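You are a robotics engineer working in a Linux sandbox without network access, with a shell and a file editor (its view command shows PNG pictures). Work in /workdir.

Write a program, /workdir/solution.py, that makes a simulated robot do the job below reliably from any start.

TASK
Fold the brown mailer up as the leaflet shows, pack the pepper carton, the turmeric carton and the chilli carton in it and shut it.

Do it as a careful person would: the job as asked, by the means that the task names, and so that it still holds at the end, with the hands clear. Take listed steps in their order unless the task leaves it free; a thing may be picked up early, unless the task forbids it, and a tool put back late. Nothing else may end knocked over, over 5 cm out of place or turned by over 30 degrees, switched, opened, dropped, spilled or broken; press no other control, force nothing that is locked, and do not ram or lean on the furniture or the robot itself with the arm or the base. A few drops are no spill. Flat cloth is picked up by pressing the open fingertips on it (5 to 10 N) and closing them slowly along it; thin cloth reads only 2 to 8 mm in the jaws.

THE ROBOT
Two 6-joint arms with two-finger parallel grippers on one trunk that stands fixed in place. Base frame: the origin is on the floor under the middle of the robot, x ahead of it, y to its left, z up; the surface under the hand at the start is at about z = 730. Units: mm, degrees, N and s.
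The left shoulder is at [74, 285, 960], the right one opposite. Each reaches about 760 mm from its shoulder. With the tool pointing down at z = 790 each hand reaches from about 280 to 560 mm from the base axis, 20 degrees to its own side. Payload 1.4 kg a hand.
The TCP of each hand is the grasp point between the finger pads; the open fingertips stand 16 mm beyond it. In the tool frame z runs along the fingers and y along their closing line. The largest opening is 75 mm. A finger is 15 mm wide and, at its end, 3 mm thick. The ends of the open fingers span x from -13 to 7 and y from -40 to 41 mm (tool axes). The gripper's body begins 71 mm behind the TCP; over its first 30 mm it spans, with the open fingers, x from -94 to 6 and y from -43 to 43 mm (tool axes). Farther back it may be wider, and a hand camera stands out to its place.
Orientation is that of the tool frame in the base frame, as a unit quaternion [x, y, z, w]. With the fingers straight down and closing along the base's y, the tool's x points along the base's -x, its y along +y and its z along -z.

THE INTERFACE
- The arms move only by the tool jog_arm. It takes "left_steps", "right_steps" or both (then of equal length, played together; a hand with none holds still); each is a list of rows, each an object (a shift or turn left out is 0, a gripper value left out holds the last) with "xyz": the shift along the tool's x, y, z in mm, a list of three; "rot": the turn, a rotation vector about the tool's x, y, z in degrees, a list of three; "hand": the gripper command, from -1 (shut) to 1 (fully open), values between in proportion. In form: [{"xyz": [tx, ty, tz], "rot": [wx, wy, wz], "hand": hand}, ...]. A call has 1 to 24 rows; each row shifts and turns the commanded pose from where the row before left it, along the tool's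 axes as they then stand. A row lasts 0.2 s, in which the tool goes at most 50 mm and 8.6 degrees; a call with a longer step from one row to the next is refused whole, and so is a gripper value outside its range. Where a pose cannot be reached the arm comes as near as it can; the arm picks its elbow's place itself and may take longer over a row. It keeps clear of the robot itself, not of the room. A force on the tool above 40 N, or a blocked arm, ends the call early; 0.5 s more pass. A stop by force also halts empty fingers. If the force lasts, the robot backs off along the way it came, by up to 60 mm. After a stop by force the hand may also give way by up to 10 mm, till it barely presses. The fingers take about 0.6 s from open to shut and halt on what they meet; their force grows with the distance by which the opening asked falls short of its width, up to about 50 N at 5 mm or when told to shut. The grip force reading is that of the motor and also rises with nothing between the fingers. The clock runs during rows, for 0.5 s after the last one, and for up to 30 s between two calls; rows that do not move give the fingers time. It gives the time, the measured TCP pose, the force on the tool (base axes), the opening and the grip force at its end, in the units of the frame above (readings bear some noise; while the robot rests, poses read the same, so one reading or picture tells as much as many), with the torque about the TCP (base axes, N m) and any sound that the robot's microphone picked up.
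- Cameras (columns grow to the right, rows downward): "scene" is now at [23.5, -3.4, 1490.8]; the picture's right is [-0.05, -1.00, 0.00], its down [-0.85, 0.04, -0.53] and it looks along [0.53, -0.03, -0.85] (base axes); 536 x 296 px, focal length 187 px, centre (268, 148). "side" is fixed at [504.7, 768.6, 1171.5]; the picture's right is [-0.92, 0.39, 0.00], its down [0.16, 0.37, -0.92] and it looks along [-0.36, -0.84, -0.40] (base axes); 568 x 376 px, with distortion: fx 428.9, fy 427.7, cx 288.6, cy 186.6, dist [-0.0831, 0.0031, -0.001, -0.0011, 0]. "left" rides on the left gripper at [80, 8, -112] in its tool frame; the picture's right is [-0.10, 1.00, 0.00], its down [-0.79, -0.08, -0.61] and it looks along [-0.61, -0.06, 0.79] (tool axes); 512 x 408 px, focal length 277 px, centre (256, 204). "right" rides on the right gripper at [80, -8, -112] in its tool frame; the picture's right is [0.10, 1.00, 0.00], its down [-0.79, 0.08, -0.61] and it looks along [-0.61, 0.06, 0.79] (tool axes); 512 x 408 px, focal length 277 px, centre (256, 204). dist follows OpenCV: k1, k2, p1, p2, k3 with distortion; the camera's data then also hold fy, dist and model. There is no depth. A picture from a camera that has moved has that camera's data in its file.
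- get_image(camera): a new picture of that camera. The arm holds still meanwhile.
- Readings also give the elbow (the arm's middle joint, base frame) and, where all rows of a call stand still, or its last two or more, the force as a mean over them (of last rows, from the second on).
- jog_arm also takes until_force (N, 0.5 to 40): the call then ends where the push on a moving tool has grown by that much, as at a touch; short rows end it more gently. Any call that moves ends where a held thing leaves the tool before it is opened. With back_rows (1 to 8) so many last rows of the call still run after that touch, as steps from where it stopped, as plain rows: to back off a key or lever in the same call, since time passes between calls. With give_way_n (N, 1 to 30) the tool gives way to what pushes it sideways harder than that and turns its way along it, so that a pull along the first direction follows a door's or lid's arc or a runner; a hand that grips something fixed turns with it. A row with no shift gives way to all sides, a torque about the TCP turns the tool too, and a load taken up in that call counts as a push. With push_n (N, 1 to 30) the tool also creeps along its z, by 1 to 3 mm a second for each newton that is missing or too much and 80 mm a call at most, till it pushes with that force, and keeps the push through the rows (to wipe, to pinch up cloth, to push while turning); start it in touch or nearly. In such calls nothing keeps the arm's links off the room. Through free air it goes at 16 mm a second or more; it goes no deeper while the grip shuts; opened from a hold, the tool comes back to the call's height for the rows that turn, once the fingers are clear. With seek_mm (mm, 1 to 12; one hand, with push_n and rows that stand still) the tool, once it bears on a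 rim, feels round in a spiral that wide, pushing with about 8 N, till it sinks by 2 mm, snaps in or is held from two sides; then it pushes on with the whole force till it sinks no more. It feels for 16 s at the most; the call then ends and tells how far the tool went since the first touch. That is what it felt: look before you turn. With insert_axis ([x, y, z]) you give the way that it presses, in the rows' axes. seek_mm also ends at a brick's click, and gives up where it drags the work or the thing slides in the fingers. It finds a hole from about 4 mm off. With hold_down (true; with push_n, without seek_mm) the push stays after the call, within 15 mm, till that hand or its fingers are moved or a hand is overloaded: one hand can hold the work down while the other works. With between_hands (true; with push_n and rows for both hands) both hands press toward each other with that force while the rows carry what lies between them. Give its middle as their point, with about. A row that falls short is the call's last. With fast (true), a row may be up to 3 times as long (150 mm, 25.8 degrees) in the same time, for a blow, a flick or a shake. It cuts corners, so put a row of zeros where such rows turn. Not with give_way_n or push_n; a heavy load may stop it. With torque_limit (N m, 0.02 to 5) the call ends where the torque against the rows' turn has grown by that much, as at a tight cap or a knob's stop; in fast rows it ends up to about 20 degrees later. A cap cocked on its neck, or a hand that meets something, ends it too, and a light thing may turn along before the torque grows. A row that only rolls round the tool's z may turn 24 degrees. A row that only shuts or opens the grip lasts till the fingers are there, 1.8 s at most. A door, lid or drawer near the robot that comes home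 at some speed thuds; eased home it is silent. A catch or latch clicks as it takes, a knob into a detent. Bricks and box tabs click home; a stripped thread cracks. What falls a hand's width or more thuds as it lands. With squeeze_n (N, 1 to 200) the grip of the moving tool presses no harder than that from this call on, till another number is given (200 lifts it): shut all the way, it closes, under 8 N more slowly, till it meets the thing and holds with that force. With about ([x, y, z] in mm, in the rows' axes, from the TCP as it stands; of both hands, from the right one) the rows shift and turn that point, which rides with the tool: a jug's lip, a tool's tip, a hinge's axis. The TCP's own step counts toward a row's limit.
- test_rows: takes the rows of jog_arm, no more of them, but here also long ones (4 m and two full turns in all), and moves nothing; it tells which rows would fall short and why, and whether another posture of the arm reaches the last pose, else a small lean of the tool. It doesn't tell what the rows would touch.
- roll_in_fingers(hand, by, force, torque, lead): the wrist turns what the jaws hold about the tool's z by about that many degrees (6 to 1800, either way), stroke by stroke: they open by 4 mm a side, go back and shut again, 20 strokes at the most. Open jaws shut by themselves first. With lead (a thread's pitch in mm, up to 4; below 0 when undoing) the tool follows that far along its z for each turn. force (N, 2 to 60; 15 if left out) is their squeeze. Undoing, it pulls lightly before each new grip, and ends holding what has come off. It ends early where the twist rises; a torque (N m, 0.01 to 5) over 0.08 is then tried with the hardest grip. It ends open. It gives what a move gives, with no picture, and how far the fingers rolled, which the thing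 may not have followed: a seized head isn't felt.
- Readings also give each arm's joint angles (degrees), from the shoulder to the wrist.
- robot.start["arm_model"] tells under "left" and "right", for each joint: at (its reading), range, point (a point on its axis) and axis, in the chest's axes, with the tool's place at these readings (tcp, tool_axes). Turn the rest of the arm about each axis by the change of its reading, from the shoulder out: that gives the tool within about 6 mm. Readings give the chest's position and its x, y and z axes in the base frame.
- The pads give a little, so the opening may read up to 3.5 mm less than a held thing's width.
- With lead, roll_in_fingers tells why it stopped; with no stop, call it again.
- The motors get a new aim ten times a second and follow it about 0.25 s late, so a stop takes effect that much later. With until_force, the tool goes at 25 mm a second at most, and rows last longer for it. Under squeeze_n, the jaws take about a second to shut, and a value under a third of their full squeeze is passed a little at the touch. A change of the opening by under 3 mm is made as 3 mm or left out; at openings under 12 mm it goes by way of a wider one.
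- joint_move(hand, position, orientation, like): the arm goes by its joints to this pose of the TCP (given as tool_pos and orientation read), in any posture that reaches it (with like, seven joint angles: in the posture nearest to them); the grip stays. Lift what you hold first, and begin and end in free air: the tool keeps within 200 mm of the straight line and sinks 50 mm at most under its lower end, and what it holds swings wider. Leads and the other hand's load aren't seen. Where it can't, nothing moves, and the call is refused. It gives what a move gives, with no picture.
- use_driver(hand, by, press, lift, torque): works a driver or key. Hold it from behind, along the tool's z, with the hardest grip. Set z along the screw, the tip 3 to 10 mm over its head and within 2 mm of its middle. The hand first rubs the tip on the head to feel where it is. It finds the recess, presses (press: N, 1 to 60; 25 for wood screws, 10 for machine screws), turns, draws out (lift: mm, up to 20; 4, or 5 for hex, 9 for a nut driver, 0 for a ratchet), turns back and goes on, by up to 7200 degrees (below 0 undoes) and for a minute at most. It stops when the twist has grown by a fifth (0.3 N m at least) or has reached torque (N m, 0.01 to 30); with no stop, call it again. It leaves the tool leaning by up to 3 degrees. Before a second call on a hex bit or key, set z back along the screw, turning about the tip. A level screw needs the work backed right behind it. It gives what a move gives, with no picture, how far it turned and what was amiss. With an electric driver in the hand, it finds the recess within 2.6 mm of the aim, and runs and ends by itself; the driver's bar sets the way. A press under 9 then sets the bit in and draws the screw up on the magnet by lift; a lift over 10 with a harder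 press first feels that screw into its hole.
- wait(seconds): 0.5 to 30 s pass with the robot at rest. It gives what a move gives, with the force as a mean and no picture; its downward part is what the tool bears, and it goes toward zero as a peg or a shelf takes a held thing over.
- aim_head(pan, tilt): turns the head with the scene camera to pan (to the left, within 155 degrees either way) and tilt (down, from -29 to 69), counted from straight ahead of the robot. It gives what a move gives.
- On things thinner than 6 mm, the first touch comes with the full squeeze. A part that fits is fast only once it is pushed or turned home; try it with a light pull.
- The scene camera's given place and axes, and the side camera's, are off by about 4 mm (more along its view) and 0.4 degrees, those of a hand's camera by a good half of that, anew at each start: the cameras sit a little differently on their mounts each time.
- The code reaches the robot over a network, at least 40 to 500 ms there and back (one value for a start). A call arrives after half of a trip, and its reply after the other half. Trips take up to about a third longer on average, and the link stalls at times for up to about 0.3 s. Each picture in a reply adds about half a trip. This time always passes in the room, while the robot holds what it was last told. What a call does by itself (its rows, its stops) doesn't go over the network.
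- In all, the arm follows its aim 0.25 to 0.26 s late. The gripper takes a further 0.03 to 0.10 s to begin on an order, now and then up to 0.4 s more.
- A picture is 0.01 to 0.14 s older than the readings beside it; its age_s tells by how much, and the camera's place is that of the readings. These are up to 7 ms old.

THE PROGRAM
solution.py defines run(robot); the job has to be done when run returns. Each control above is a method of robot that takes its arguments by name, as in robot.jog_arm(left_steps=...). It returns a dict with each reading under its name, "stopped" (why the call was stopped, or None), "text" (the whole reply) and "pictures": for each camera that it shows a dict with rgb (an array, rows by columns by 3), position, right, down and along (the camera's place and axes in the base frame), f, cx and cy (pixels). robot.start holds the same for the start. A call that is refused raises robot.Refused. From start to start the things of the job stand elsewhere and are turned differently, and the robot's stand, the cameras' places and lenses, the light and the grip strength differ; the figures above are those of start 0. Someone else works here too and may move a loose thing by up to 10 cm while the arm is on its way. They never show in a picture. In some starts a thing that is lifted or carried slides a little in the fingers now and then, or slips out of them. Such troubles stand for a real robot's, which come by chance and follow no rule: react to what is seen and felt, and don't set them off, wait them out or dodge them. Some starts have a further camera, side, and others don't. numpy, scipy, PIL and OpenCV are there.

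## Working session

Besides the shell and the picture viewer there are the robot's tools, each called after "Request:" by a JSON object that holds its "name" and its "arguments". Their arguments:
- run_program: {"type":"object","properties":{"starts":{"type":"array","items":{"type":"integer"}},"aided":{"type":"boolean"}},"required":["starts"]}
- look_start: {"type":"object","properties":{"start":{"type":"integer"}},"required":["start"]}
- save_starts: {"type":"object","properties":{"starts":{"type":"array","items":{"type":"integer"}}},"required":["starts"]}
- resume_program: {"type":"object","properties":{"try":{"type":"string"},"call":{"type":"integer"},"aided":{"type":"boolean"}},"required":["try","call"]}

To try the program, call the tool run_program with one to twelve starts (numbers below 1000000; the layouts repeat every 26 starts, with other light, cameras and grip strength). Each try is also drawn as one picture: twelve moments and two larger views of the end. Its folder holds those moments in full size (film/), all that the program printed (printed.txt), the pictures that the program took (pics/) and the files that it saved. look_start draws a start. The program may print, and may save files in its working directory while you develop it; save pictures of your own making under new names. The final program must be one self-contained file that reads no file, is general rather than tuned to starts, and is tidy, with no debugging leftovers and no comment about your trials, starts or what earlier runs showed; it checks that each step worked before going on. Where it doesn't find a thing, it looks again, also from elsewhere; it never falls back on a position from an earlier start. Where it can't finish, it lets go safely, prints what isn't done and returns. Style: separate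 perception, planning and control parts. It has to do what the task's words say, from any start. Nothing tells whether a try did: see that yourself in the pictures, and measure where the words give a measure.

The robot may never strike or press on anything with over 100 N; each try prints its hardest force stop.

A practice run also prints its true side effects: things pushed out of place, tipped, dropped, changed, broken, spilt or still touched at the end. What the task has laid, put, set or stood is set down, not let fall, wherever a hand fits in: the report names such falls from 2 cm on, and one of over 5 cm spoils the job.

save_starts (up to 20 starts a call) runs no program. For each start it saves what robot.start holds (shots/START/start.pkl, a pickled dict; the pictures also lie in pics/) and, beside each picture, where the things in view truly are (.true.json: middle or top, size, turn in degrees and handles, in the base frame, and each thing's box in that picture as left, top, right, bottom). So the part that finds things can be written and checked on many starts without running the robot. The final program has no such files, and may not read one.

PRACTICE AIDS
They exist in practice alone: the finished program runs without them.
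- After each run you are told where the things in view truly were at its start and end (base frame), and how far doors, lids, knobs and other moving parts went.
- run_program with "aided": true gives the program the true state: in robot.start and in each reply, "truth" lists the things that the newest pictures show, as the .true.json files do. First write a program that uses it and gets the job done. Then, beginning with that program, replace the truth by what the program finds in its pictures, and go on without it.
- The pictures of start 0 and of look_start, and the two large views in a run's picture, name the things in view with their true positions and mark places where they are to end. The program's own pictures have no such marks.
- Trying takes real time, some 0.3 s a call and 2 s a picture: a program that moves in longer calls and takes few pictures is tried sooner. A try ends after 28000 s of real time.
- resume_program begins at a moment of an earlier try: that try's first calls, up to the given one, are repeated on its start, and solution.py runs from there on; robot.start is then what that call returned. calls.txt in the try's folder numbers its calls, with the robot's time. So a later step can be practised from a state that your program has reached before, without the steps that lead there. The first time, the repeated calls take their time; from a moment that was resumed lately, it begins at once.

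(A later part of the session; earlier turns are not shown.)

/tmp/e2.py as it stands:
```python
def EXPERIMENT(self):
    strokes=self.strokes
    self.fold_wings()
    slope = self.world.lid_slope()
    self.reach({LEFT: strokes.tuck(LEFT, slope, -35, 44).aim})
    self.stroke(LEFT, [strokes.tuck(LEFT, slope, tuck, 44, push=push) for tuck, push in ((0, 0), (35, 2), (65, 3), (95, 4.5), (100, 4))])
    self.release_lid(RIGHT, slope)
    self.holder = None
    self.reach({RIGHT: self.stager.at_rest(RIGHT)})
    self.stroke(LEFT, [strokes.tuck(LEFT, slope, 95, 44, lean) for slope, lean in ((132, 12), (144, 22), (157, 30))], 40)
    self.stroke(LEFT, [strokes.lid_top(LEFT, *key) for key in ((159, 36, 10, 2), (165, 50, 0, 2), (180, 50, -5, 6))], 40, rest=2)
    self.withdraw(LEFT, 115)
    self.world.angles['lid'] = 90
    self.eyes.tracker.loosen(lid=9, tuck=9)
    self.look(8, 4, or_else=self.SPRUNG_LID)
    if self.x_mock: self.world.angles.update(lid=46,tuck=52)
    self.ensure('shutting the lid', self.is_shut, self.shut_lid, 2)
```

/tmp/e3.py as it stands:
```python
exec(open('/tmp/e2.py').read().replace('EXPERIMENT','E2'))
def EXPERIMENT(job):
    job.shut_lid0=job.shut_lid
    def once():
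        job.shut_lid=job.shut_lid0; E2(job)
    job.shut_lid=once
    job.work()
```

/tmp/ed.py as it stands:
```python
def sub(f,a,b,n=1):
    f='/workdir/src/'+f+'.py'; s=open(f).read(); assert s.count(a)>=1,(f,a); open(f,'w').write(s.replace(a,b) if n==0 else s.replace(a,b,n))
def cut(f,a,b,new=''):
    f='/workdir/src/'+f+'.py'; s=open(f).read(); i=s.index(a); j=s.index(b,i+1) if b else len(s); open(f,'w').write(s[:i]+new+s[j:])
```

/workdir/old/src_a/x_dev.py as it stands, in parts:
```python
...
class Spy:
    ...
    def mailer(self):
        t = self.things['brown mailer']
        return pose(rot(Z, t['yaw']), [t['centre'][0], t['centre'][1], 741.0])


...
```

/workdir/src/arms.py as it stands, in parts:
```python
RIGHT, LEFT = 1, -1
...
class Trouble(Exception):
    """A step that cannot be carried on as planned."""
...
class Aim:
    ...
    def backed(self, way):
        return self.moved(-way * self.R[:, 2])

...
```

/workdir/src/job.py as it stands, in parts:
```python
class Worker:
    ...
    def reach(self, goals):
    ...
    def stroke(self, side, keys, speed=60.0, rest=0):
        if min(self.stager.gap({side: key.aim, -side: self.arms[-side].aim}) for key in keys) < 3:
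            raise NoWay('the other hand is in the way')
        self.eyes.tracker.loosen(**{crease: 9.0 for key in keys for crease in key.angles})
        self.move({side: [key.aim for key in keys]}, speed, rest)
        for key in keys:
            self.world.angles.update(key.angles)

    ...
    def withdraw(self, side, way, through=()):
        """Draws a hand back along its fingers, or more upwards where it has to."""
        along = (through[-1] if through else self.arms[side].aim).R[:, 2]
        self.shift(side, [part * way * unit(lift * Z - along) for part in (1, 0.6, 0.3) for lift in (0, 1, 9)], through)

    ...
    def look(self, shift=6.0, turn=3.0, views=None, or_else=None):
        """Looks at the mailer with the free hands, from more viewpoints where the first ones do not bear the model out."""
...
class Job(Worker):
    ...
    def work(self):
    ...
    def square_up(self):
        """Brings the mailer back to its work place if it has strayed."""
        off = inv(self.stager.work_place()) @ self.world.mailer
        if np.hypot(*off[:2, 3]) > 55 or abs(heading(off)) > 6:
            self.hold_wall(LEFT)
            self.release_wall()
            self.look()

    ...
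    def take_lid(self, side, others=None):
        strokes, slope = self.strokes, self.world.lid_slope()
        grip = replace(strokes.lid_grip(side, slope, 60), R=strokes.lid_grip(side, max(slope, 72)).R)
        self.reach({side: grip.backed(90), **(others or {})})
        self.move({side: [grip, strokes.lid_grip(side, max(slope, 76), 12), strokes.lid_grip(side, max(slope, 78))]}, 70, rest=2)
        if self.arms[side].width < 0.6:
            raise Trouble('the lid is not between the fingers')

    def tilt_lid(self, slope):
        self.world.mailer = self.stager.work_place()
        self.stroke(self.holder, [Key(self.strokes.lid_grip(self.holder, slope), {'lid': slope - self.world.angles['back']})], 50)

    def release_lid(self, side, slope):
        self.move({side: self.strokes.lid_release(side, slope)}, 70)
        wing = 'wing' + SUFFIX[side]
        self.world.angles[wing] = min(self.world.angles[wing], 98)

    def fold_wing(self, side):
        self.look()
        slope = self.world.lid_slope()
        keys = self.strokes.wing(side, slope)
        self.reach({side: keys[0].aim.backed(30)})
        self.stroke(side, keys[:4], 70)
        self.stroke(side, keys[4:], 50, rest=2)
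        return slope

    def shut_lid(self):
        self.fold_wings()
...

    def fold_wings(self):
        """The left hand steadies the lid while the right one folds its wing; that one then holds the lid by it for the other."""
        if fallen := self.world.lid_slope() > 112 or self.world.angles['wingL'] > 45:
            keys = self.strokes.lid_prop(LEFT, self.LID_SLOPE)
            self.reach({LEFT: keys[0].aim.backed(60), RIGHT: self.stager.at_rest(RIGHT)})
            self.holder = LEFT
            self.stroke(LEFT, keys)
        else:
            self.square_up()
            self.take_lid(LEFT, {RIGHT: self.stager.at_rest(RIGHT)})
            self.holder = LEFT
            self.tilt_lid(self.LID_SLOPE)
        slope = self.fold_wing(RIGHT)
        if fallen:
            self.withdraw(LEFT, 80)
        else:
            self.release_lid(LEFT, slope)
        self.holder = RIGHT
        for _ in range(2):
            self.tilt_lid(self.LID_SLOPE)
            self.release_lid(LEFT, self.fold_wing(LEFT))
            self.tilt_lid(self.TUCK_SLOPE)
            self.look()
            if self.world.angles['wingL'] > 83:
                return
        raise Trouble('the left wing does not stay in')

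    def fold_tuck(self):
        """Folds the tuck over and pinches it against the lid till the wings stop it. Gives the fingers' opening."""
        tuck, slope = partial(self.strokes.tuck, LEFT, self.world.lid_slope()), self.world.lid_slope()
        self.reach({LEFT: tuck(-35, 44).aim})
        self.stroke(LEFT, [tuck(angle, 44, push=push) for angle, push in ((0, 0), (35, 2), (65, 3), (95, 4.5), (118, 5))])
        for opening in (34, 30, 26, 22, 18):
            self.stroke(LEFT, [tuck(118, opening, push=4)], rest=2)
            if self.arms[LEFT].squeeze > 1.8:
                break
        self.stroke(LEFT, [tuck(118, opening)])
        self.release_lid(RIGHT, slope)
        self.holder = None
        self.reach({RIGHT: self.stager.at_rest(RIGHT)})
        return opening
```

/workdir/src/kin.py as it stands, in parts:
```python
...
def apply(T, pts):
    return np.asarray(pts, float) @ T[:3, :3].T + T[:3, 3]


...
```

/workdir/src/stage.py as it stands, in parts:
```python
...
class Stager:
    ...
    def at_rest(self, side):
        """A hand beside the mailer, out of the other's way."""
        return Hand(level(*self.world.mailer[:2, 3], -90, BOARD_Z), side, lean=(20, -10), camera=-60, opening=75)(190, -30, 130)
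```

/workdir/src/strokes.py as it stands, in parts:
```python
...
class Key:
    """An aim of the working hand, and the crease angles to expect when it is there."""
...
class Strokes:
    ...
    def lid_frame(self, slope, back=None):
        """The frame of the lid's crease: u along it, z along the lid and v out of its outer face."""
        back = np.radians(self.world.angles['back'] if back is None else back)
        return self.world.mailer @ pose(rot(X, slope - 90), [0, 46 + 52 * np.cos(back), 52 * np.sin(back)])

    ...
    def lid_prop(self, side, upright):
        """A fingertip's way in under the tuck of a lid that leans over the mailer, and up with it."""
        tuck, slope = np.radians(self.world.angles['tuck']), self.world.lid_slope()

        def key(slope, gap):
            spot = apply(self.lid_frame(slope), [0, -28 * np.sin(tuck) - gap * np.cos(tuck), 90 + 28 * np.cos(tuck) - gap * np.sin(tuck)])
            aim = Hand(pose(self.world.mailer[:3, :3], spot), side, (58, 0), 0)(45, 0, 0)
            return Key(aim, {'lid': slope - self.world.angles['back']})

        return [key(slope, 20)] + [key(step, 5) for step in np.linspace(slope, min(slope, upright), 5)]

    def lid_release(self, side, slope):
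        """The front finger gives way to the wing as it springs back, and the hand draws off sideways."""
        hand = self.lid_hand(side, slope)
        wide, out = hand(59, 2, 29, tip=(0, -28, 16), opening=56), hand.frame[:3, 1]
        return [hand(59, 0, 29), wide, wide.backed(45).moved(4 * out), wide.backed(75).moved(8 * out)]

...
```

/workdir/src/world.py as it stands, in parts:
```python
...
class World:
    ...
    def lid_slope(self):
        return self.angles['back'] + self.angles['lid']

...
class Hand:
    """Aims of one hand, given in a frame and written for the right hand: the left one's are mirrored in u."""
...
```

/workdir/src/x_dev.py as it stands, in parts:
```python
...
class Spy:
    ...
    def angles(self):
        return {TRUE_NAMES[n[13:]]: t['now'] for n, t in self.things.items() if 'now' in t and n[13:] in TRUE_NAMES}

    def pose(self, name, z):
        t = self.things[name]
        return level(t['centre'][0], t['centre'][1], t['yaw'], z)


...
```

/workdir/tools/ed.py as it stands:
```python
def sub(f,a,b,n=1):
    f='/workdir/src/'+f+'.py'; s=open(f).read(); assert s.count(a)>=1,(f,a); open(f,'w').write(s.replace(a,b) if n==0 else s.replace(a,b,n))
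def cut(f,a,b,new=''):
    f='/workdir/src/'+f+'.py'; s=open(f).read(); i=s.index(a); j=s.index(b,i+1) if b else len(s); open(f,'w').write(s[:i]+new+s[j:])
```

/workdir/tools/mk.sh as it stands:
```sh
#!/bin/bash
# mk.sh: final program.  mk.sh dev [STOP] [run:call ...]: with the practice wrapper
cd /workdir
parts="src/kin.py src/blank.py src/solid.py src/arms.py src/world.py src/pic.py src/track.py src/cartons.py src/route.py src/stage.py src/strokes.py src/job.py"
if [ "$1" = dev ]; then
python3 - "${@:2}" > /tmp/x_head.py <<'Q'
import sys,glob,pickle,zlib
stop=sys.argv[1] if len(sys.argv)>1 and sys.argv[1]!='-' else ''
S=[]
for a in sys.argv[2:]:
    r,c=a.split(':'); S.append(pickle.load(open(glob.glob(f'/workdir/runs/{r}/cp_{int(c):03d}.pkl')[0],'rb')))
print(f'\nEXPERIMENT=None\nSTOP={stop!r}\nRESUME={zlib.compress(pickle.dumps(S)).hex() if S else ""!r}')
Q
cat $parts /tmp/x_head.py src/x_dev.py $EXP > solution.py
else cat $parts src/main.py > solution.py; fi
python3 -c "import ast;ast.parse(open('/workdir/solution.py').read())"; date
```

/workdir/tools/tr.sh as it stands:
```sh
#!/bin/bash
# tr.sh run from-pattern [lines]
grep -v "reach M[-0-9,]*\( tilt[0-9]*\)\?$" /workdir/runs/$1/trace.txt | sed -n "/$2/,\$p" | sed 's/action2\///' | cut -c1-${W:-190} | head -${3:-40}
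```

```bash
cd /workdir; W=200 tools/tr.sh 050_start28 "== shutt" 60
```

```text
#317 611s == shutting the lid
#319 621s shut_lid/fold_wings M411,-6,-91 |l [ 45  12 161] F[-1 -4 -0] w0
#323 625s look4 rr 0.86 2.5s dM[-2.  -7.2 -0.2] topL=90:-5 wingL=92:-90 lid=46:-2
#325 633s fold_wings/fold_wing M411,-6,-91 |r [78 -8 62] F[0 0 0] w57
#326 636s fold_wings/fold_wing M430,17,-89 tilt4 lid=50 wingR=172 |r [56  9 59] F[ 1 -3  4] w2
#327 638s withdraw/shift M430,17,-89 tilt4 |l [136  10 203] F[-2 -5 -2] w0
#328 640s fold_wings/tilt_lid M424,22,-90 tilt2 lid=13 |r [54 63 96] F[ 1 -1  8] w2
#332 645s look5 ll 0.47 REJECTED 1.9s
#332 645s look6 ll 0.78 FAR 3.5s dM[-1.3 -6.  -0.4] topL=90:-5 wingL=92:-90 lid=13:-1 wingR=172:-0
#334 656s fold_wings/fold_wing M422,23,-91 tilt2 |l [78  2 89] F[ 0  4 -1] w56
#335 659s fold_wings/fold_wing M420,21,-90 tilt1 wingL=172 |l [57  4 78] F[ 1 -3  3] w4
#336 662s fold_wings/release_lid M420,21,-91 tilt1 wingL=97 |l [130  12 101] F[-0 -1  0] w56
#337 663s fold_wings/tilt_lid M419,20,-92 tilt1 lid=32 |r [55 41 90] F[-1  2  5] w2
#341 669s look7 ll 0.42 REJECTED 2.3s
#341 669s look8 ll 0.87 FAR 3.4s dM[-1.3 -7.  -0.3] topL=90:-6 wingL=97:-1 lid=32:-1
#343 679s shut_lid/fold_tuck M421,21,-94 tilt1 lid=34 tuck=110 |l [ 16 -22 101] F[ 1 -5  1] w44
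#344 680s shut_lid/fold_tuck M420,20,-93 tilt1 tuck=119 |l [ 14 -23 100] F[-2  3  2] w34
#345 682s shut_lid/fold_tuck M419,20,-93 tilt1 tuck=128 |l [ 13 -18 100] F[-1  4  0] w28
#346 683s shut_lid/fold_tuck M418,20,-92 tuck=126 |l [ 13 -18 101] F[-1  3 -1] w29
#347 686s fold_tuck/release_lid M415,17,-93 lid=38 wingR=121 tuck=116 |r [129   2  87] F[-1  1 -1] w56
#348 689s fold_tuck/reach M415,17,-93 wingR=119
#349 692s shut_lid M420,17,-93 lid=71 wingR=103 tuck=109 |l [ 10 -39  57] F[0 0 2] w29
#350 695s shut_lid M420,18,-93 lid=88 tuck=92 |l [ 14 -55  56] F[ 1 -3  1] w50
#351 696s withdraw/shift M420,18,-93 |l [ 61  -7 158] F[-0  1 -2] w50
#355 700s look9 rl 0.88 1.7s dM[-0.6 -8.2 -0.4] topL=90:-6 lid=88:-2 wingR=103:-5 tuck=92:-4
```

```bash
cd /workdir && grep -B7 -A3 "== shutt" runs/050_start28/trace.txt | cut -c1-200; ls runs/050_start28 runs/050_start28/film
```

```text
#310 599s EXPERIMENT/reach M408,1,-94
#311 602s run/EXPERIMENT M408,0,-94 lid=69 tuck=66 |l [ 12 -52  59] F[-1 -1  4] w44
#312 606s run/EXPERIMENT M413,0,-93 lid=87 tuck=40 |l [ 13 -62  58] F[ 2 -3  4] w50
#313 607s withdraw/shift M402,18,-96 lid=46 |l [ 61  -5 158] F[-0  0 -2] w50
#314 609s go_to_view/reach M402,18,-96
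#315 611s go_to_view/reach M402,18,-96
#317 611s look3 rl 0.89 2.4s dM[-0.6 -8.4  0.5] topL=90:-5 lid=46:-1 wingR=103:-6 tuck=40:+1
#317 611s == shutting the lid
#318 617s fold_wings/reach M402,18,-96
#319 621s shut_lid/fold_wings M411,-6,-91 |l [ 45  12 161] F[-1 -4 -0] w0
#320 623s go_to_view/reach M411,-6,-91
runs/050_start28:
calls.txt
cp_317.pkl
film
film.png
log.pkl
pics
printed.txt
solution.py
trace.txt

runs/050_start28/film:
00_535s.png
01_535s.png
02_564s.png
03_564s.png
04_596s.png
05_596s.png
06_630s.png
07_630s.png
08_667s.png
09_667s.png
10_701s.png
11_701s.png
```

```bash
cd /workdir/tools && cat > /tmp/p7.py <<'E'
from ed import *
cut('strokes','        tuck, slope = np.radians(self.world.angles[\'tuck\'])','    def lid_release(','''        tuck, slope = np.radians(self.world.angles['tuck']), self.world.lid_slope()
        along, inward = np.array([0, -np.sin(tuck), np.cos(tuck)]), -np.array([0, np.cos(tuck), np.sin(tuck)])

        def key(slope, gap):
            spot = apply(self.lid_frame(slope), 90 * Z + 30 * along + gap * inward)
            aim = Hand(pose(self.world.mailer[:3, :3], spot), side, (77, 0), 0, (7, 0, 16))(52, 0, 0)
            return Key(aim, {'lid': slope - self.world.angles['back']})

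        return [key(slope, 18)] + [key(step, 2) for step in np.linspace(slope, min(slope, upright), 5)]

''')
E
python3 /tmp/p7.py; cd ..; EXP=/tmp/e3.py tools/mk.sh dev; ALL=1 START=1 python3 tools/mock.py 2>&1 | sed -n '/== shutting/,$p' | cut -c1-170 | tail -57 | head -16; EXP=/tmp/e2.py tools/mk.sh dev - 047_start28:281
```

```text
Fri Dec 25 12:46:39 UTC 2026
 534s once/E2.1       l[lid:f0:3] 
 534s once/E2.2       l[lid:f0:2] 
== shutting the lid
 548s shut_lid/fold_wings.0  l[tuck:f1:-2] 
 548s shut_lid/fold_wings.1  l[tuck:f0:-0] 
 548s shut_lid/fold_wings.2  l[tuck:f0:0] 
 549s shut_lid/fold_wings.3  l[tuck:f0:0] 
 549s shut_lid/fold_wings.4  l[tuck:f1:1] 
 550s shut_lid/fold_wings.5  l[tuck:f1:-1] 
 551s go_to_view/reach  l[tuck:f1:-1] 
 554s go_to_view/reach  l[tuck:f1:-1] 
 557s fold_wing/reach  l[tuck:f1:-1] 
 559s fold_wings/fold_wing.0  l[tuck:f1:-1] 
 559s fold_wings/fold_wing.1  r[wingR:f1:-2] l[tuck:f1:-1] 
 560s fold_wings/fold_wing.2  r[wingR:f0:3] l[tuck:f1:-1] 
 560s fold_wings/fold_wing.3  r[wingR:f0:3] l[tuck:f1:-1] 
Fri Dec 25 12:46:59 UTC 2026
```

```bash
cd /workdir/tools && cat > /tmp/p7.py <<'E'
from ed import *
sub('strokes','(77, 0), 0, (7, 0, 16))(52, 0, 0)','(74, -4), -90)(52, 0, 0)')
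sub('strokes','[key(slope, 18)] + [key(step, 2)','[key(slope, 24)] + [key(step, 9)')
sub('strokes','90 * Z + 30 * along','90 * Z + 32 * along')
E
python3 /tmp/p7.py; cd ..; EXP=/tmp/e3.py tools/mk.sh dev; ALL=1 START=1 python3 tools/mock.py 2>&1 | sed -n '/== shutting/,$p' | cut -c1-170 | tail -57 | head -20; EXP=/tmp/e2.py tools/mk.sh dev - 047_start28:281
```

```text
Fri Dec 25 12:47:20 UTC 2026
 534s once/E2.1       l[lid:f0:3] 
 534s once/E2.2       l[lid:f0:2] 
== shutting the lid
 548s shut_lid/fold_wings.0  l[wingL:f2:3] 
 548s shut_lid/fold_wings.1  l[lid:f2:5 tuck:f1:-3] 
 549s shut_lid/fold_wings.2  l[tuck:f1:-3] 
 549s shut_lid/fold_wings.3  l[tuck:f1:-2] 
 550s shut_lid/fold_wings.4  l[tuck:f1:-1] 
 550s shut_lid/fold_wings.5  l[tuck:f1:-2] 
 552s go_to_view/reach  l[tuck:f1:-2] 
 554s go_to_view/reach  l[tuck:f1:-2] 
 558s fold_wing/reach  l[tuck:f1:-2] 
 559s fold_wings/fold_wing.0  l[tuck:f1:-2] 
 560s fold_wings/fold_wing.1  r[wingR:f1:-2] l[tuck:f1:-2] 
 560s fold_wings/fold_wing.2  r[wingR:f0:3] l[tuck:f1:-2] 
 560s fold_wings/fold_wing.3  r[wingR:f0:3] l[tuck:f1:-2] 
 562s fold_wings/fold_wing.0  r[wingR:f0:-1] l[tuck:f1:-2] 
 563s fold_wings/fold_wing.1  r[tuck:f3:5 wingR:f0:1] l[tuck:f1:-2] 
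 563s fold_wings/fold_wing.2  r[wingR:f0:3] l[tuck:f1:-2] 
 563s fold_wings/fold_wing.3  r[lid:f0:-0 wingR:f0:-2] l[tuck:f1:-2] 
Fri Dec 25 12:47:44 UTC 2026
```

Request:
{"name": "resume_program", "arguments": {"try": "047_start28", "call": 281, "aided": true}}

```text
start 28: the program ran to its end; ended at 725 s after 78 calls; force stops 0; side effects: none; picture: runs/051_start28/film.png
truly, at the start (base frame, mm): brown mailer middle [472.0, -66.0, 741.0], turned -45.0 degrees; pepper carton middle [385.0, 172.0, 748.0], turned -72.0 degrees; brown mailer inside top [474.0, -63.0, 742.0], turned -45.0 degrees; turmeric carton middle [704.0, -135.0, 748.0], turned -22.0 degrees; chilli carton middle [714.0, -325.0, 748.0], turned -17.0 degrees; brown mailer left inner wall middle [353.0, 53.0, 741.0], turned to -0.0 degrees (shut 90.0, open 0.0); brown mailer left wall top middle [372.0, 33.0, 741.0], turned to -0.0 degrees (shut 90.0, open 0.0); brown mailer left front ear middle [349.0, -43.0, 741.0], turned to -0.0 degrees (shut 90.0, open 0.0); brown mailer left outer wall middle [392.0, 13.0, 741.0], turned to 0.0 degrees (shut 90.0, open 0.0); brown mailer front wall middle [421.0, -116.0, 741.0], turned to 0.0 degrees (shut 90.0, open 0.0); brown mailer left back ear middle [448.0, 57.0, 741.0], turned to 0.0 degrees (shut 90.0, open 0.0); brown mailer right front ear middle [495.0, -188.0, 741.0], turned to -0.0 degrees (shut 90.0, open 0.0); brown mailer left lid wing middle [505.0, 104.0, 741.0], turned to 0.0 degrees (shut 90.0, open 0.0); brown mailer back wall middle [523.0, -15.0, 741.0], turned to -0.0 degrees (shut 90.0, open 0.0); sample parcel work board middle [520.0, -18.0, 735.0], turned -45.0 degrees; brown mailer right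 outer wall middle [551.0, -145.0, 741.0], turned to 0.0 degrees (shut 90.0, open 0.0)
truly, at the end (base frame, mm): brown mailer middle [374.0, -40.0, 741.0], turned -46.0 degrees; pepper carton middle [355.0, -1.0, 750.0], turned -45.0 degrees; brown mailer inside top [377.0, -37.0, 742.0], turned -46.0 degrees; turmeric carton middle [384.0, -30.0, 750.0], turned -46.0 degrees; chilli carton middle [419.0, -66.0, 750.0], turned -46.0 degrees; brown mailer tuck flap middle [356.0, -58.0, 875.0], turned to 33.4 degrees (shut 90.0, open 0.0); brown mailer left lid wing middle [324.0, 19.0, 820.0], turned to 91.6 degrees (shut 90.0, open 0.0); brown mailer left wall top middle [316.0, 20.0, 793.0], turned to 90.1 degrees (shut 90.0, open 0.0); brown mailer lid middle [390.0, -26.0, 830.0], turned to 35.6 degrees (shut 90.0, open 0.0); brown mailer left outer wall middle [315.0, 22.0, 767.0], turned to 89.5 degrees (shut 90.0, open 0.0); brown mailer left inner wall middle [318.0, 18.0, 768.0], turned to 89.1 degrees (shut 90.0, open 0.0); brown mailer right lid wing middle [431.0, -92.0, 820.0], turned to 92.6 degrees (shut 90.0, open 0.0); brown mailer front wall middle [342.0, -72.0, 767.0], turned to 90.5 degrees (shut 90.0, open 0.0); brown mailer right wall top middle [433.0, -100.0, 793.0], turned to 88.4 degrees (shut 90.0, open 0.0); brown mailer back wall middle [408.0, -8.0, 767.0], turned to 89.3 degrees (shut 90.0, open 0.0); brown mailer right inner wall middle [431.0, -98.0, 768.0], turned to 90.8 degrees (shut 90.0, open 0.0)
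truly, parts that move: brown mailer left inner wall turns from 90 (shut) to 0 (open) degrees: -0 at the start, -0 to 89.1 on the way, 89.1 at the end; brown mailer left wall top turns from 90 (shut) to 0 (open) degrees: -0 at the start, -0 to 90.1 on the way, 90.1 at the end; brown mailer left front ear turns from 90 (shut) to 0 (open) degrees: -0 at the start, -0 to 89.4 on the way, 89.4 at the end; brown mailer left outer wall turns from 90 (shut) to 0 (open) degrees: 0 at the start, 0 to 89.5 on the way, 89.5 at the end; brown mailer front wall turns from 90 (shut) to 0 (open) degrees: 0 at the start, 0 to 90.6 on the way, 90.5 at the end; brown mailer left back ear turns from 90 (shut) to 0 (open) degrees: 0 at the start, 0 to 89.4 on the way, 89.4 at the end; brown mailer right front ear turns from 90 (shut) to 0 (open) degrees: -0 at the start, -0 to 89.4 on the way, 89.4 at the end; brown mailer left lid wing turns from 90 (shut) to 0 (open) degrees: 0 at the start, -0.8 to 172 on the way, 91.6 at the end
#317 611s shutting the lid
While shutting the lid: the mailer is not where it was.
#345 692s shutting the lid
While shutting the lid: the right hand does not reach [501. -96. 852.].
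CRASH ensure:1827 < ensure:2395 < EXPERIMENT:2438 < run:2414 Failure('shutting the lid')
```

```bash
cd /workdir; W=200 tools/tr.sh 051_start28 "look3" 60
```

```text
#317 611s look3 rl 0.90 1.6s dM[-0.9 -8.  -0.5] topL=90:-5 lid=46:-2 wingR=103:-5 tuck=41:+2
#317 611s == shutting the lid
#319 620s shut_lid/fold_wings M421,23,-109 tilt9 lid=25 tuck=36 |l [ 52   7 161] F[-1 -3  0] w0
#323 624s look4 rr 0.58 REJECTED 2.4s
#323 624s look5 rr 0.71 FAR 5.6s dM[ 0.3 -6.4 -0.5] topL=90:-5 wingL=92:+15~4 lid=26:-7 wingR=103:-23 tuck=36:-8
#325 637s fold_wings/fold_wing M415,20,-103 tilt8 wingR=117 |r [78  3 85] F[ 2 -0  2] w55
#326 640s fold_wings/fold_wing M424,3,-91 tilt11 lid=34 wingR=130 tuck=34 |r [54 19 79] F[ 0 -0  5] w40
#327 642s withdraw/shift M423,3,-91 tilt11 |l [111 -50 183] F[-4 -4  2] w0
#328 643s fold_wings/tilt_lid M366,-65,-45 tilt32 lid=43 wingR=156 |r [54 50 91] F[-1 -2  4] w39
#329 646s go_to_view/reach M361,-77,-40 tilt39 lid=48 wingR=162
#332 649s look6 ll 0.30 REJECTED 1.2s
#332 649s look7 ll 0.56 FAR REJECTED 5.1s
#334 658s look8 ll 0.31 REJECTED 1.4s
#334 658s look9 ll 0.53 FAR REJECTED 4.7s
#335 666s go_to_view/reach M361,-78,-39 tilt39 back=89
#336 666s look10 ll 0.31 REJECTED 1.1s
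#336 666s look11 ll 0.44 FAR REJECTED 5.3s
#336 666s TROUBLE the mailer is not where it was
#337 675s withdraw/shift M369,-70,-30 lid=29 wingR=93 |r [107  44  94] F[-0 -0 -2] w45
#338 677s clear_hands/shift M371,-72,-29 lid=36 |r [137  44 201] F[ 0 -0 -3] w45
#339 678s clear_hands/shift M371,-72,-29 |l [64 15 99] F[-1 -2 -2] w75
#342 681s look12 rl 0.29 REJECTED 2.3s
#342 681s look13 rl 0.86 FAR 5.9s dM[-9.1 -2.4  0.1] topL=90:-5 front=90:+2 wingL=92:+1 lid=36:+2 wingR=93:-60
#345 692s look14 rl 0.82 0.1s dM[-7.9 -2.4  0.1] topL=90:-5 wingR=93:-60
#345 692s == shutting the lid
#347 703s shut_lid/fold_wings M378,-48,-43 tilt7 lid=26 |l [ 54  15 164] F[-1 -1 -2] w0
#351 707s look15 rr 0.50 REJECTED 1.6s
#351 707s look16 rr 0.66 FAR 3.9s dM[-10.2   7.8  -2.9] topL=90:-5 front=90:+5 lid=27:-2 wingR=93:-60
#351 707s TROUBLE the right hand does not reach [501. -96. 852.]
#352 715s withdraw/shift M374,-40,-46 lid=36 |l [ 47 -38 213] F[ 0  1 -2] w45
#353 716s clear_hands/shift M374,-40,-46 |r [ 60 -57 107] F[-1  0 -2] w75
#356 721s look17 rl 0.73 1.9s dM[-6.6 -4.   0.1] topL=90:-5 front=90:-80 wingR=93:-73
#359 724s look18 rl 0.71 0.2s dM[-6.7 -5.3 -0. ] topL=90:-5 front=90:-78 wingR=93:-73
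```

```bash
cd /workdir/tools && cat > /tmp/p7.py <<'E'
from ed import *
cut('job','    def fold_wings','    def fold_tuck','''    def fold_wings(self):
        """The left hand steadies the lid while the right one folds its wing; that one then holds the lid by it."""
        if self.world.lid_slope() > 112 or self.world.angles['wingL'] > 45:
            keys = self.strokes.lid_prop(LEFT, self.TUCK_SLOPE + 2)
            self.reach({LEFT: keys[0].aim.backed(60), RIGHT: self.stager.at_rest(RIGHT)})
            self.holder = LEFT
            self.stroke(LEFT, keys)
            self.fold_wing(RIGHT)
            self.withdraw(LEFT, 80)
        else:
            self.square_up()
            self.take_lid(LEFT, {RIGHT: self.stager.at_rest(RIGHT)})
            self.holder = LEFT
            self.tilt_lid(self.LID_SLOPE)
            self.release_lid(LEFT, self.fold_wing(RIGHT))
        self.holder = RIGHT
        for _ in range(3):
            if self.world.angles['wingL'] < 84:
                self.tilt_lid(self.LID_SLOPE)
                self.release_lid(LEFT, self.fold_wing(LEFT))
            self.tilt_lid(self.TUCK_SLOPE)
            self.look(8, 4)
            if self.world.angles['wingL'] >= 84:
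                return
        raise Trouble('the left wing does not stay in')

''')
sub('job','''        self.stroke(side, keys[4:], 50, rest=2)
        return slope''','''        self.stroke(side, keys[4:], 50, rest=2)
        if self.arms[side].width > 9:
            raise Trouble('the wing does not fold flat')
        return slope''')
E
python3 /tmp/p7.py; cd ..; tools/mk.sh dev; START=1 python3 tools/mock.py 2>&1 | tail;  EXP=/tmp/e1.py tools/mk.sh dev; cat > /tmp/e1.py <<'E'
def EXPERIMENT(job):
    try:
        job.work()
    finally:
        if not job.x_mock:
            job.robot.get_image(camera='scene')
            print({k: round(v) for k, v in job.spy.angles().items()})
E
EXP=/tmp/e1.py tools/mk.sh dev
```

```text
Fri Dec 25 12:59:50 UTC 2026
######## start 1
 195s fold_ears/fold_ear.1    !!lm=4j3
 199s go_to_view/reach    !!lm=2j3
 243s fold_ears/fold_ear.1    !!rm=4j3
 247s go_to_view/reach    !!rm=2j3
ALL DONE 544.6999999999905
cpu 17
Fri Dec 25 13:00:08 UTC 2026
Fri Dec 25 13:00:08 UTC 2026
```

Request:
{"name": "run_program", "arguments": {"starts": [27,30,34,35,37,38,42,43,45,47,49,51], "aided": true}}

```text
start 27: the program ran to its end; ended at 413 s after 231 calls; force stops 0; side effects: none; picture: runs/052_start27/film.png
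truly, at the start (base frame, mm): brown mailer middle [401.0, 5.0, 741.0], turned -45.0 degrees; pepper carton middle [256.0, 247.0, 748.0], turned -132.0 degrees; brown mailer inside top [404.0, 8.0, 742.0], turned -45.0 degrees; turmeric carton middle [552.0, -187.0, 748.0], turned -11.0 degrees; chilli carton middle [677.0, -146.0, 748.0], turned -64.0 degrees; brown mailer right front ear middle [424.0, -118.0, 741.0], turned to -0.0 degrees (shut 90.0, open 0.0); brown mailer front wall middle [350.0, -46.0, 741.0], turned to 0.0 degrees (shut 90.0, open 0.0); brown mailer left wall top middle [302.0, 104.0, 741.0], turned to -0.0 degrees (shut 90.0, open 0.0); brown mailer left inner wall middle [282.0, 124.0, 741.0], turned to -0.0 degrees (shut 90.0, open 0.0); brown mailer left front ear middle [278.0, 28.0, 741.0], turned to -0.0 degrees (shut 90.0, open 0.0); brown mailer left outer wall middle [322.0, 84.0, 741.0], turned to 0.0 degrees (shut 90.0, open 0.0); brown mailer right outer wall middle [480.0, -74.0, 741.0], turned to 0.0 degrees (shut 90.0, open 0.0); brown mailer right wall top middle [500.0, -94.0, 741.0], turned to -0.0 degrees (shut 90.0, open 0.0); brown mailer right inner wall middle [520.0, -114.0, 741.0], turned to -0.0 degrees (shut 90.0, open 0.0); brown mailer left back ear middle [378.0, 127.0, 741.0], turned to 0.0 degrees (shut 90.0, open 0.0); brown mailer right back ear middle [523.0, -18.0, 741.0], turned to 0.0 degrees (shut 90.0, open 0.0)
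truly, at the end (base frame, mm): brown mailer middle [395.0, 5.0, 741.0], turned -86.0 degrees; pepper carton middle [401.0, 55.0, 750.0], turned -86.0 degrees; brown mailer inside top [399.0, 5.0, 742.0], turned -86.0 degrees; turmeric carton middle [579.0, -275.0, 748.0], turned -32.0 degrees; chilli carton middle [677.0, -146.0, 748.0], turned -64.0 degrees; brown mailer left lid wing middle [440.0, 105.0, 838.0], turned to -0.8 degrees (shut 90.0, open 0.0); brown mailer right lid wing middle [449.0, -88.0, 839.0], turned to 12.1 degrees (shut 90.0, open 0.0); brown mailer left wall top middle [389.0, 88.0, 793.0], turned to 90.4 degrees (shut 90.0, open 0.0); brown mailer right wall top middle [401.0, -79.0, 793.0], turned to 88.4 degrees (shut 90.0, open 0.0); brown mailer tuck flap middle [454.0, 9.0, 905.0], turned to 0.0 degrees (shut 90.0, open 0.0); brown mailer right front ear middle [374.0, -80.0, 765.0], turned to 89.4 degrees (shut 90.0, open 0.0); brown mailer left front ear middle [363.0, 86.0, 765.0], turned to 89.4 degrees (shut 90.0, open 0.0); brown mailer left outer wall middle [389.0, 91.0, 767.0], turned to 89.5 degrees (shut 90.0, open 0.0); brown mailer left inner wall middle [389.0, 86.0, 768.0], turned to 88.8 degrees (shut 90.0, open 0.0); brown mailer right inner wall middle [400.0, -76.0, 768.0], turned to 90.8 degrees (shut 90.0, open 0.0); brown mailer right outer wall middle [401.0, -81.0, 767.0], turned to 89.5 degrees (shut 90.0, open 0.0)
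truly, parts that move: brown mailer right front ear turns from 90 (shut) to 0 (open) degrees: -0 at the start, -15.2 to 171.9 on the way, 89.4 at the end; brown mailer front wall turns from 90 (shut) to 0 (open) degrees: 0 at the start, 0 to 146.4 on the way, 89.4 at the end; brown mailer left wall top turns from 90 (shut) to 0 (open) degrees: -0 at the start, -0.8 to 103.5 on the way, 90.4 at the end; brown mailer left inner wall turns from 90 (shut) to 0 (open) degrees: -0 at the start, -0 to 109.3 on the way, 88.8 at the end; brown mailer left front ear turns from 90 (shut) to 0 (open) degrees: -0 at the start, -4.3 to 172 on the way, 89.4 at the end; brown mailer left outer wall turns from 90 (shut) to 0 (open) degrees: 0 at the start, -0.1 to 90.5 on the way, 89.5 at the end; brown mailer right outer wall turns from 90 (shut) to 0 (open) degrees: 0 at the start, 0 to 90.5 on the way, 89.5 at the end; brown mailer right wall top turns from 90 (shut) to 0 (open) degrees: -0 at the start, -0 to 100 on the way, 88.4 at the end
#0 0s looking for the blank
#11 13s folding the front wall up
#83 123s lifting the lid
#102 163s folding the back wall up
#112 190s folding the ears in
#127 221s folding the ears in
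#134 234s folding the ears in
#150 266s folding the ears in
#157 279s rolling the side walls in
#181 328s rolling the side walls in
#204 370s packing the pepper carton
{'fearR': 89, 'front': 89, 'topL': 90, 'innerL': 89, 'fearL': 89, 'outerL': 90, 'outerR': 90, 'topR': 88, 'innerR': 91, 'bearL': 89, 'bearR': 89, 'wingL': -1, 'back': 89, 'lid': -6, 'wingR': 12, 'tuck': 0}
CRASH find2:2348 < see_packed:2143 < pack:2126 < <lambda>:1847 < action2:2390 < ensure:1822 KeyError('pepper')

start 30: the program ran to its end; ended at 403 s after 223 calls; force stops 0; side effects: none; picture: runs/052_start30/film.png
truly, at the start (base frame, mm): brown mailer middle [472.0, -66.0, 741.0], turned -45.0 degrees; pepper carton middle [397.0, 173.0, 748.0], turned -70.0 degrees; brown mailer inside top [474.0, -63.0, 742.0], turned -45.0 degrees; turmeric carton middle [610.0, -318.0, 748.0], turned 28.0 degrees; chilli carton middle [689.0, -200.0, 748.0], turned -80.0 degrees; brown mailer left inner wall middle [353.0, 53.0, 741.0], turned to -0.0 degrees (shut 90.0, open 0.0); brown mailer left wall top middle [372.0, 33.0, 741.0], turned to -0.0 degrees (shut 90.0, open 0.0); brown mailer left outer wall middle [392.0, 13.0, 741.0], turned to 0.0 degrees (shut 90.0, open 0.0); brown mailer left back ear middle [448.0, 57.0, 741.0], turned to 0.0 degrees (shut 90.0, open 0.0); brown mailer left front ear middle [349.0, -43.0, 741.0], turned to -0.0 degrees (shut 90.0, open 0.0); brown mailer left lid wing middle [505.0, 104.0, 741.0], turned to 0.0 degrees (shut 90.0, open 0.0); brown mailer front wall middle [421.0, -116.0, 741.0], turned to 0.0 degrees (shut 90.0, open 0.0); brown mailer back wall middle [523.0, -15.0, 741.0], turned to -0.0 degrees (shut 90.0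, open 0.0); sample parcel work board middle [520.0, -18.0, 735.0], turned -45.0 degrees; brown mailer right front ear middle [495.0, -188.0, 741.0], turned to -0.0 degrees (shut 90.0, open 0.0); brown mailer lid middle [573.0, 35.0, 741.0], turned to -0.0 degrees (shut 90.0, open 0.0)
truly, at the end (base frame, mm): brown mailer middle [401.0, 4.0, 741.0], turned -87.0 degrees; pepper carton middle [407.0, 55.0, 750.0], turned -86.0 degrees; brown mailer inside top [405.0, 4.0, 742.0], turned -87.0 degrees; turmeric carton middle [610.0, -318.0, 748.0], turned 28.0 degrees; chilli carton middle [689.0, -200.0, 748.0], turned -80.0 degrees; brown mailer left lid wing middle [448.0, 102.0, 839.0], turned to -0.8 degrees (shut 90.0, open 0.0); brown mailer left wall top middle [397.0, 87.0, 793.0], turned to 87.9 degrees (shut 90.0, open 0.0); brown mailer right lid wing middle [453.0, -90.0, 839.0], turned to 12.2 degrees (shut 90.0, open 0.0); brown mailer right wall top middle [405.0, -80.0, 793.0], turned to 88.1 degrees (shut 90.0, open 0.0); brown mailer tuck flap middle [458.0, 6.0, 905.0], turned to 0.0 degrees (shut 90.0, open 0.0); brown mailer right front ear middle [379.0, -81.0, 765.0], turned to 89.4 degrees (shut 90.0, open 0.0); brown mailer left front ear middle [371.0, 86.0, 765.0], turned to 89.4 degrees (shut 90.0, open 0.0); brown mailer left inner wall middle [397.0, 84.0, 768.0], turned to 91.3 degrees (shut 90.0, open 0.0); brown mailer left outer wall middle [397.0, 90.0, 767.0], turned to 89.5 degrees (shut 90.0, open 0.0); brown mailer right inner wall middle [405.0, -77.0, 768.0], turned to 91.1 degrees (shut 90.0, open 0.0); brown mailer right outer wall middle [405.0, -82.0, 767.0], turned to 89.5 degrees (shut 90.0, open 0.0)
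truly, parts that move: brown mailer left inner wall turns from 90 (shut) to 0 (open) degrees: -0 at the start, -0 to 111 on the way, 91.3 at the end; brown mailer left wall top turns from 90 (shut) to 0 (open) degrees: -0 at the start, -0.8 to 102.3 on the way, 87.9 at the end; brown mailer left outer wall turns from 90 (shut) to 0 (open) degrees: 0 at the start, -0.1 to 90.5 on the way, 89.5 at the end; brown mailer left back ear turns from 90 (shut) to 0 (open) degrees: 0 at the start, -45.2 to 172 on the way, 89.4 at the end; brown mailer left front ear turns from 90 (shut) to 0 (open) degrees: -0 at the start, -5.8 to 172 on the way, 89.4 at the end; brown mailer left lid wing turns from 90 (shut) to 0 (open) degrees: 0 at the start, -9.7 to 0.1 on the way, -0.8 at the end; brown mailer front wall turns from 90 (shut) to 0 (open) degrees: 0 at the start, 0 to 146.8 on the way, 89.8 at the end; brown mailer back wall turns from 90 (shut) to 0 (open) degrees: -0 at the start, -0 to 157.4 on the way, 89.3 at the end
#0 0s looking for the blank
#11 14s folding the front wall up
#84 123s lifting the lid
#103 163s folding the back wall up
#113 191s folding the ears in
#128 221s folding the ears in
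#135 234s folding the ears in
#151 264s folding the ears in
#158 278s rolling the side walls in
#182 329s rolling the side walls in
#205 371s packing the pepper carton
{'innerL': 91, 'topL': 88, 'outerL': 90, 'bearL': 89, 'fearL': 89, 'wingL': -1, 'front': 90, 'back': 89, 'fearR': 89, 'lid': -4, 'outerR': 90, 'topR': 88, 'innerR': 91, 'bearR': 89, 'wingR': 12, 'tuck': 0}
CRASH find2:2348 < see_packed:2143 < pack:2126 < <lambda>:1847 < action2:2390 < ensure:1822 KeyError('pepper')

start 34: the program ran to its end; ended at 467 s after 253 calls; force stops 2, the hardest at 40 N; side effects: none; picture: runs/052_start34/film.png
truly, at the start (base frame, mm): brown mailer middle [472.0, 5.0, 741.0], turned -45.0 degrees; pepper carton middle [339.0, 243.0, 748.0], turned -136.0 degrees; brown mailer inside top [474.0, 8.0, 742.0], turned -45.0 degrees; turmeric carton middle [742.0, -218.0, 748.0], turned 161.0 degrees; chilli carton middle [639.0, -236.0, 748.0], turned 69.0 degrees; brown mailer left inner wall middle [353.0, 124.0, 741.0], turned to -0.0 degrees (shut 90.0, open 0.0); brown mailer left wall top middle [372.0, 104.0, 741.0], turned to -0.0 degrees (shut 90.0, open 0.0); brown mailer left outer wall middle [392.0, 84.0, 741.0], turned to 0.0 degrees (shut 90.0, open 0.0); brown mailer front wall middle [421.0, -46.0, 741.0], turned to 0.0 degrees (shut 90.0, open 0.0); brown mailer right front ear middle [495.0, -118.0, 741.0], turned to -0.0 degrees (shut 90.0, open 0.0); brown mailer left front ear middle [349.0, 28.0, 741.0], turned to -0.0 degrees (shut 90.0, open 0.0); brown mailer left back ear middle [448.0, 127.0, 741.0], turned to 0.0 degrees (shut 90.0, open 0.0); brown mailer right outer wall middle [551.0, -74.0, 741.0], turned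 to 0.0 degrees (shut 90.0, open 0.0); brown mailer left lid wing middle [505.0, 175.0, 741.0], turned to 0.0 degrees (shut 90.0, open 0.0); brown mailer right wall top middle [571.0, -94.0, 741.0], turned to -0.0 degrees (shut 90.0, open 0.0); brown mailer right inner wall middle [590.0, -114.0, 741.0], turned to -0.0 degrees (shut 90.0, open 0.0)
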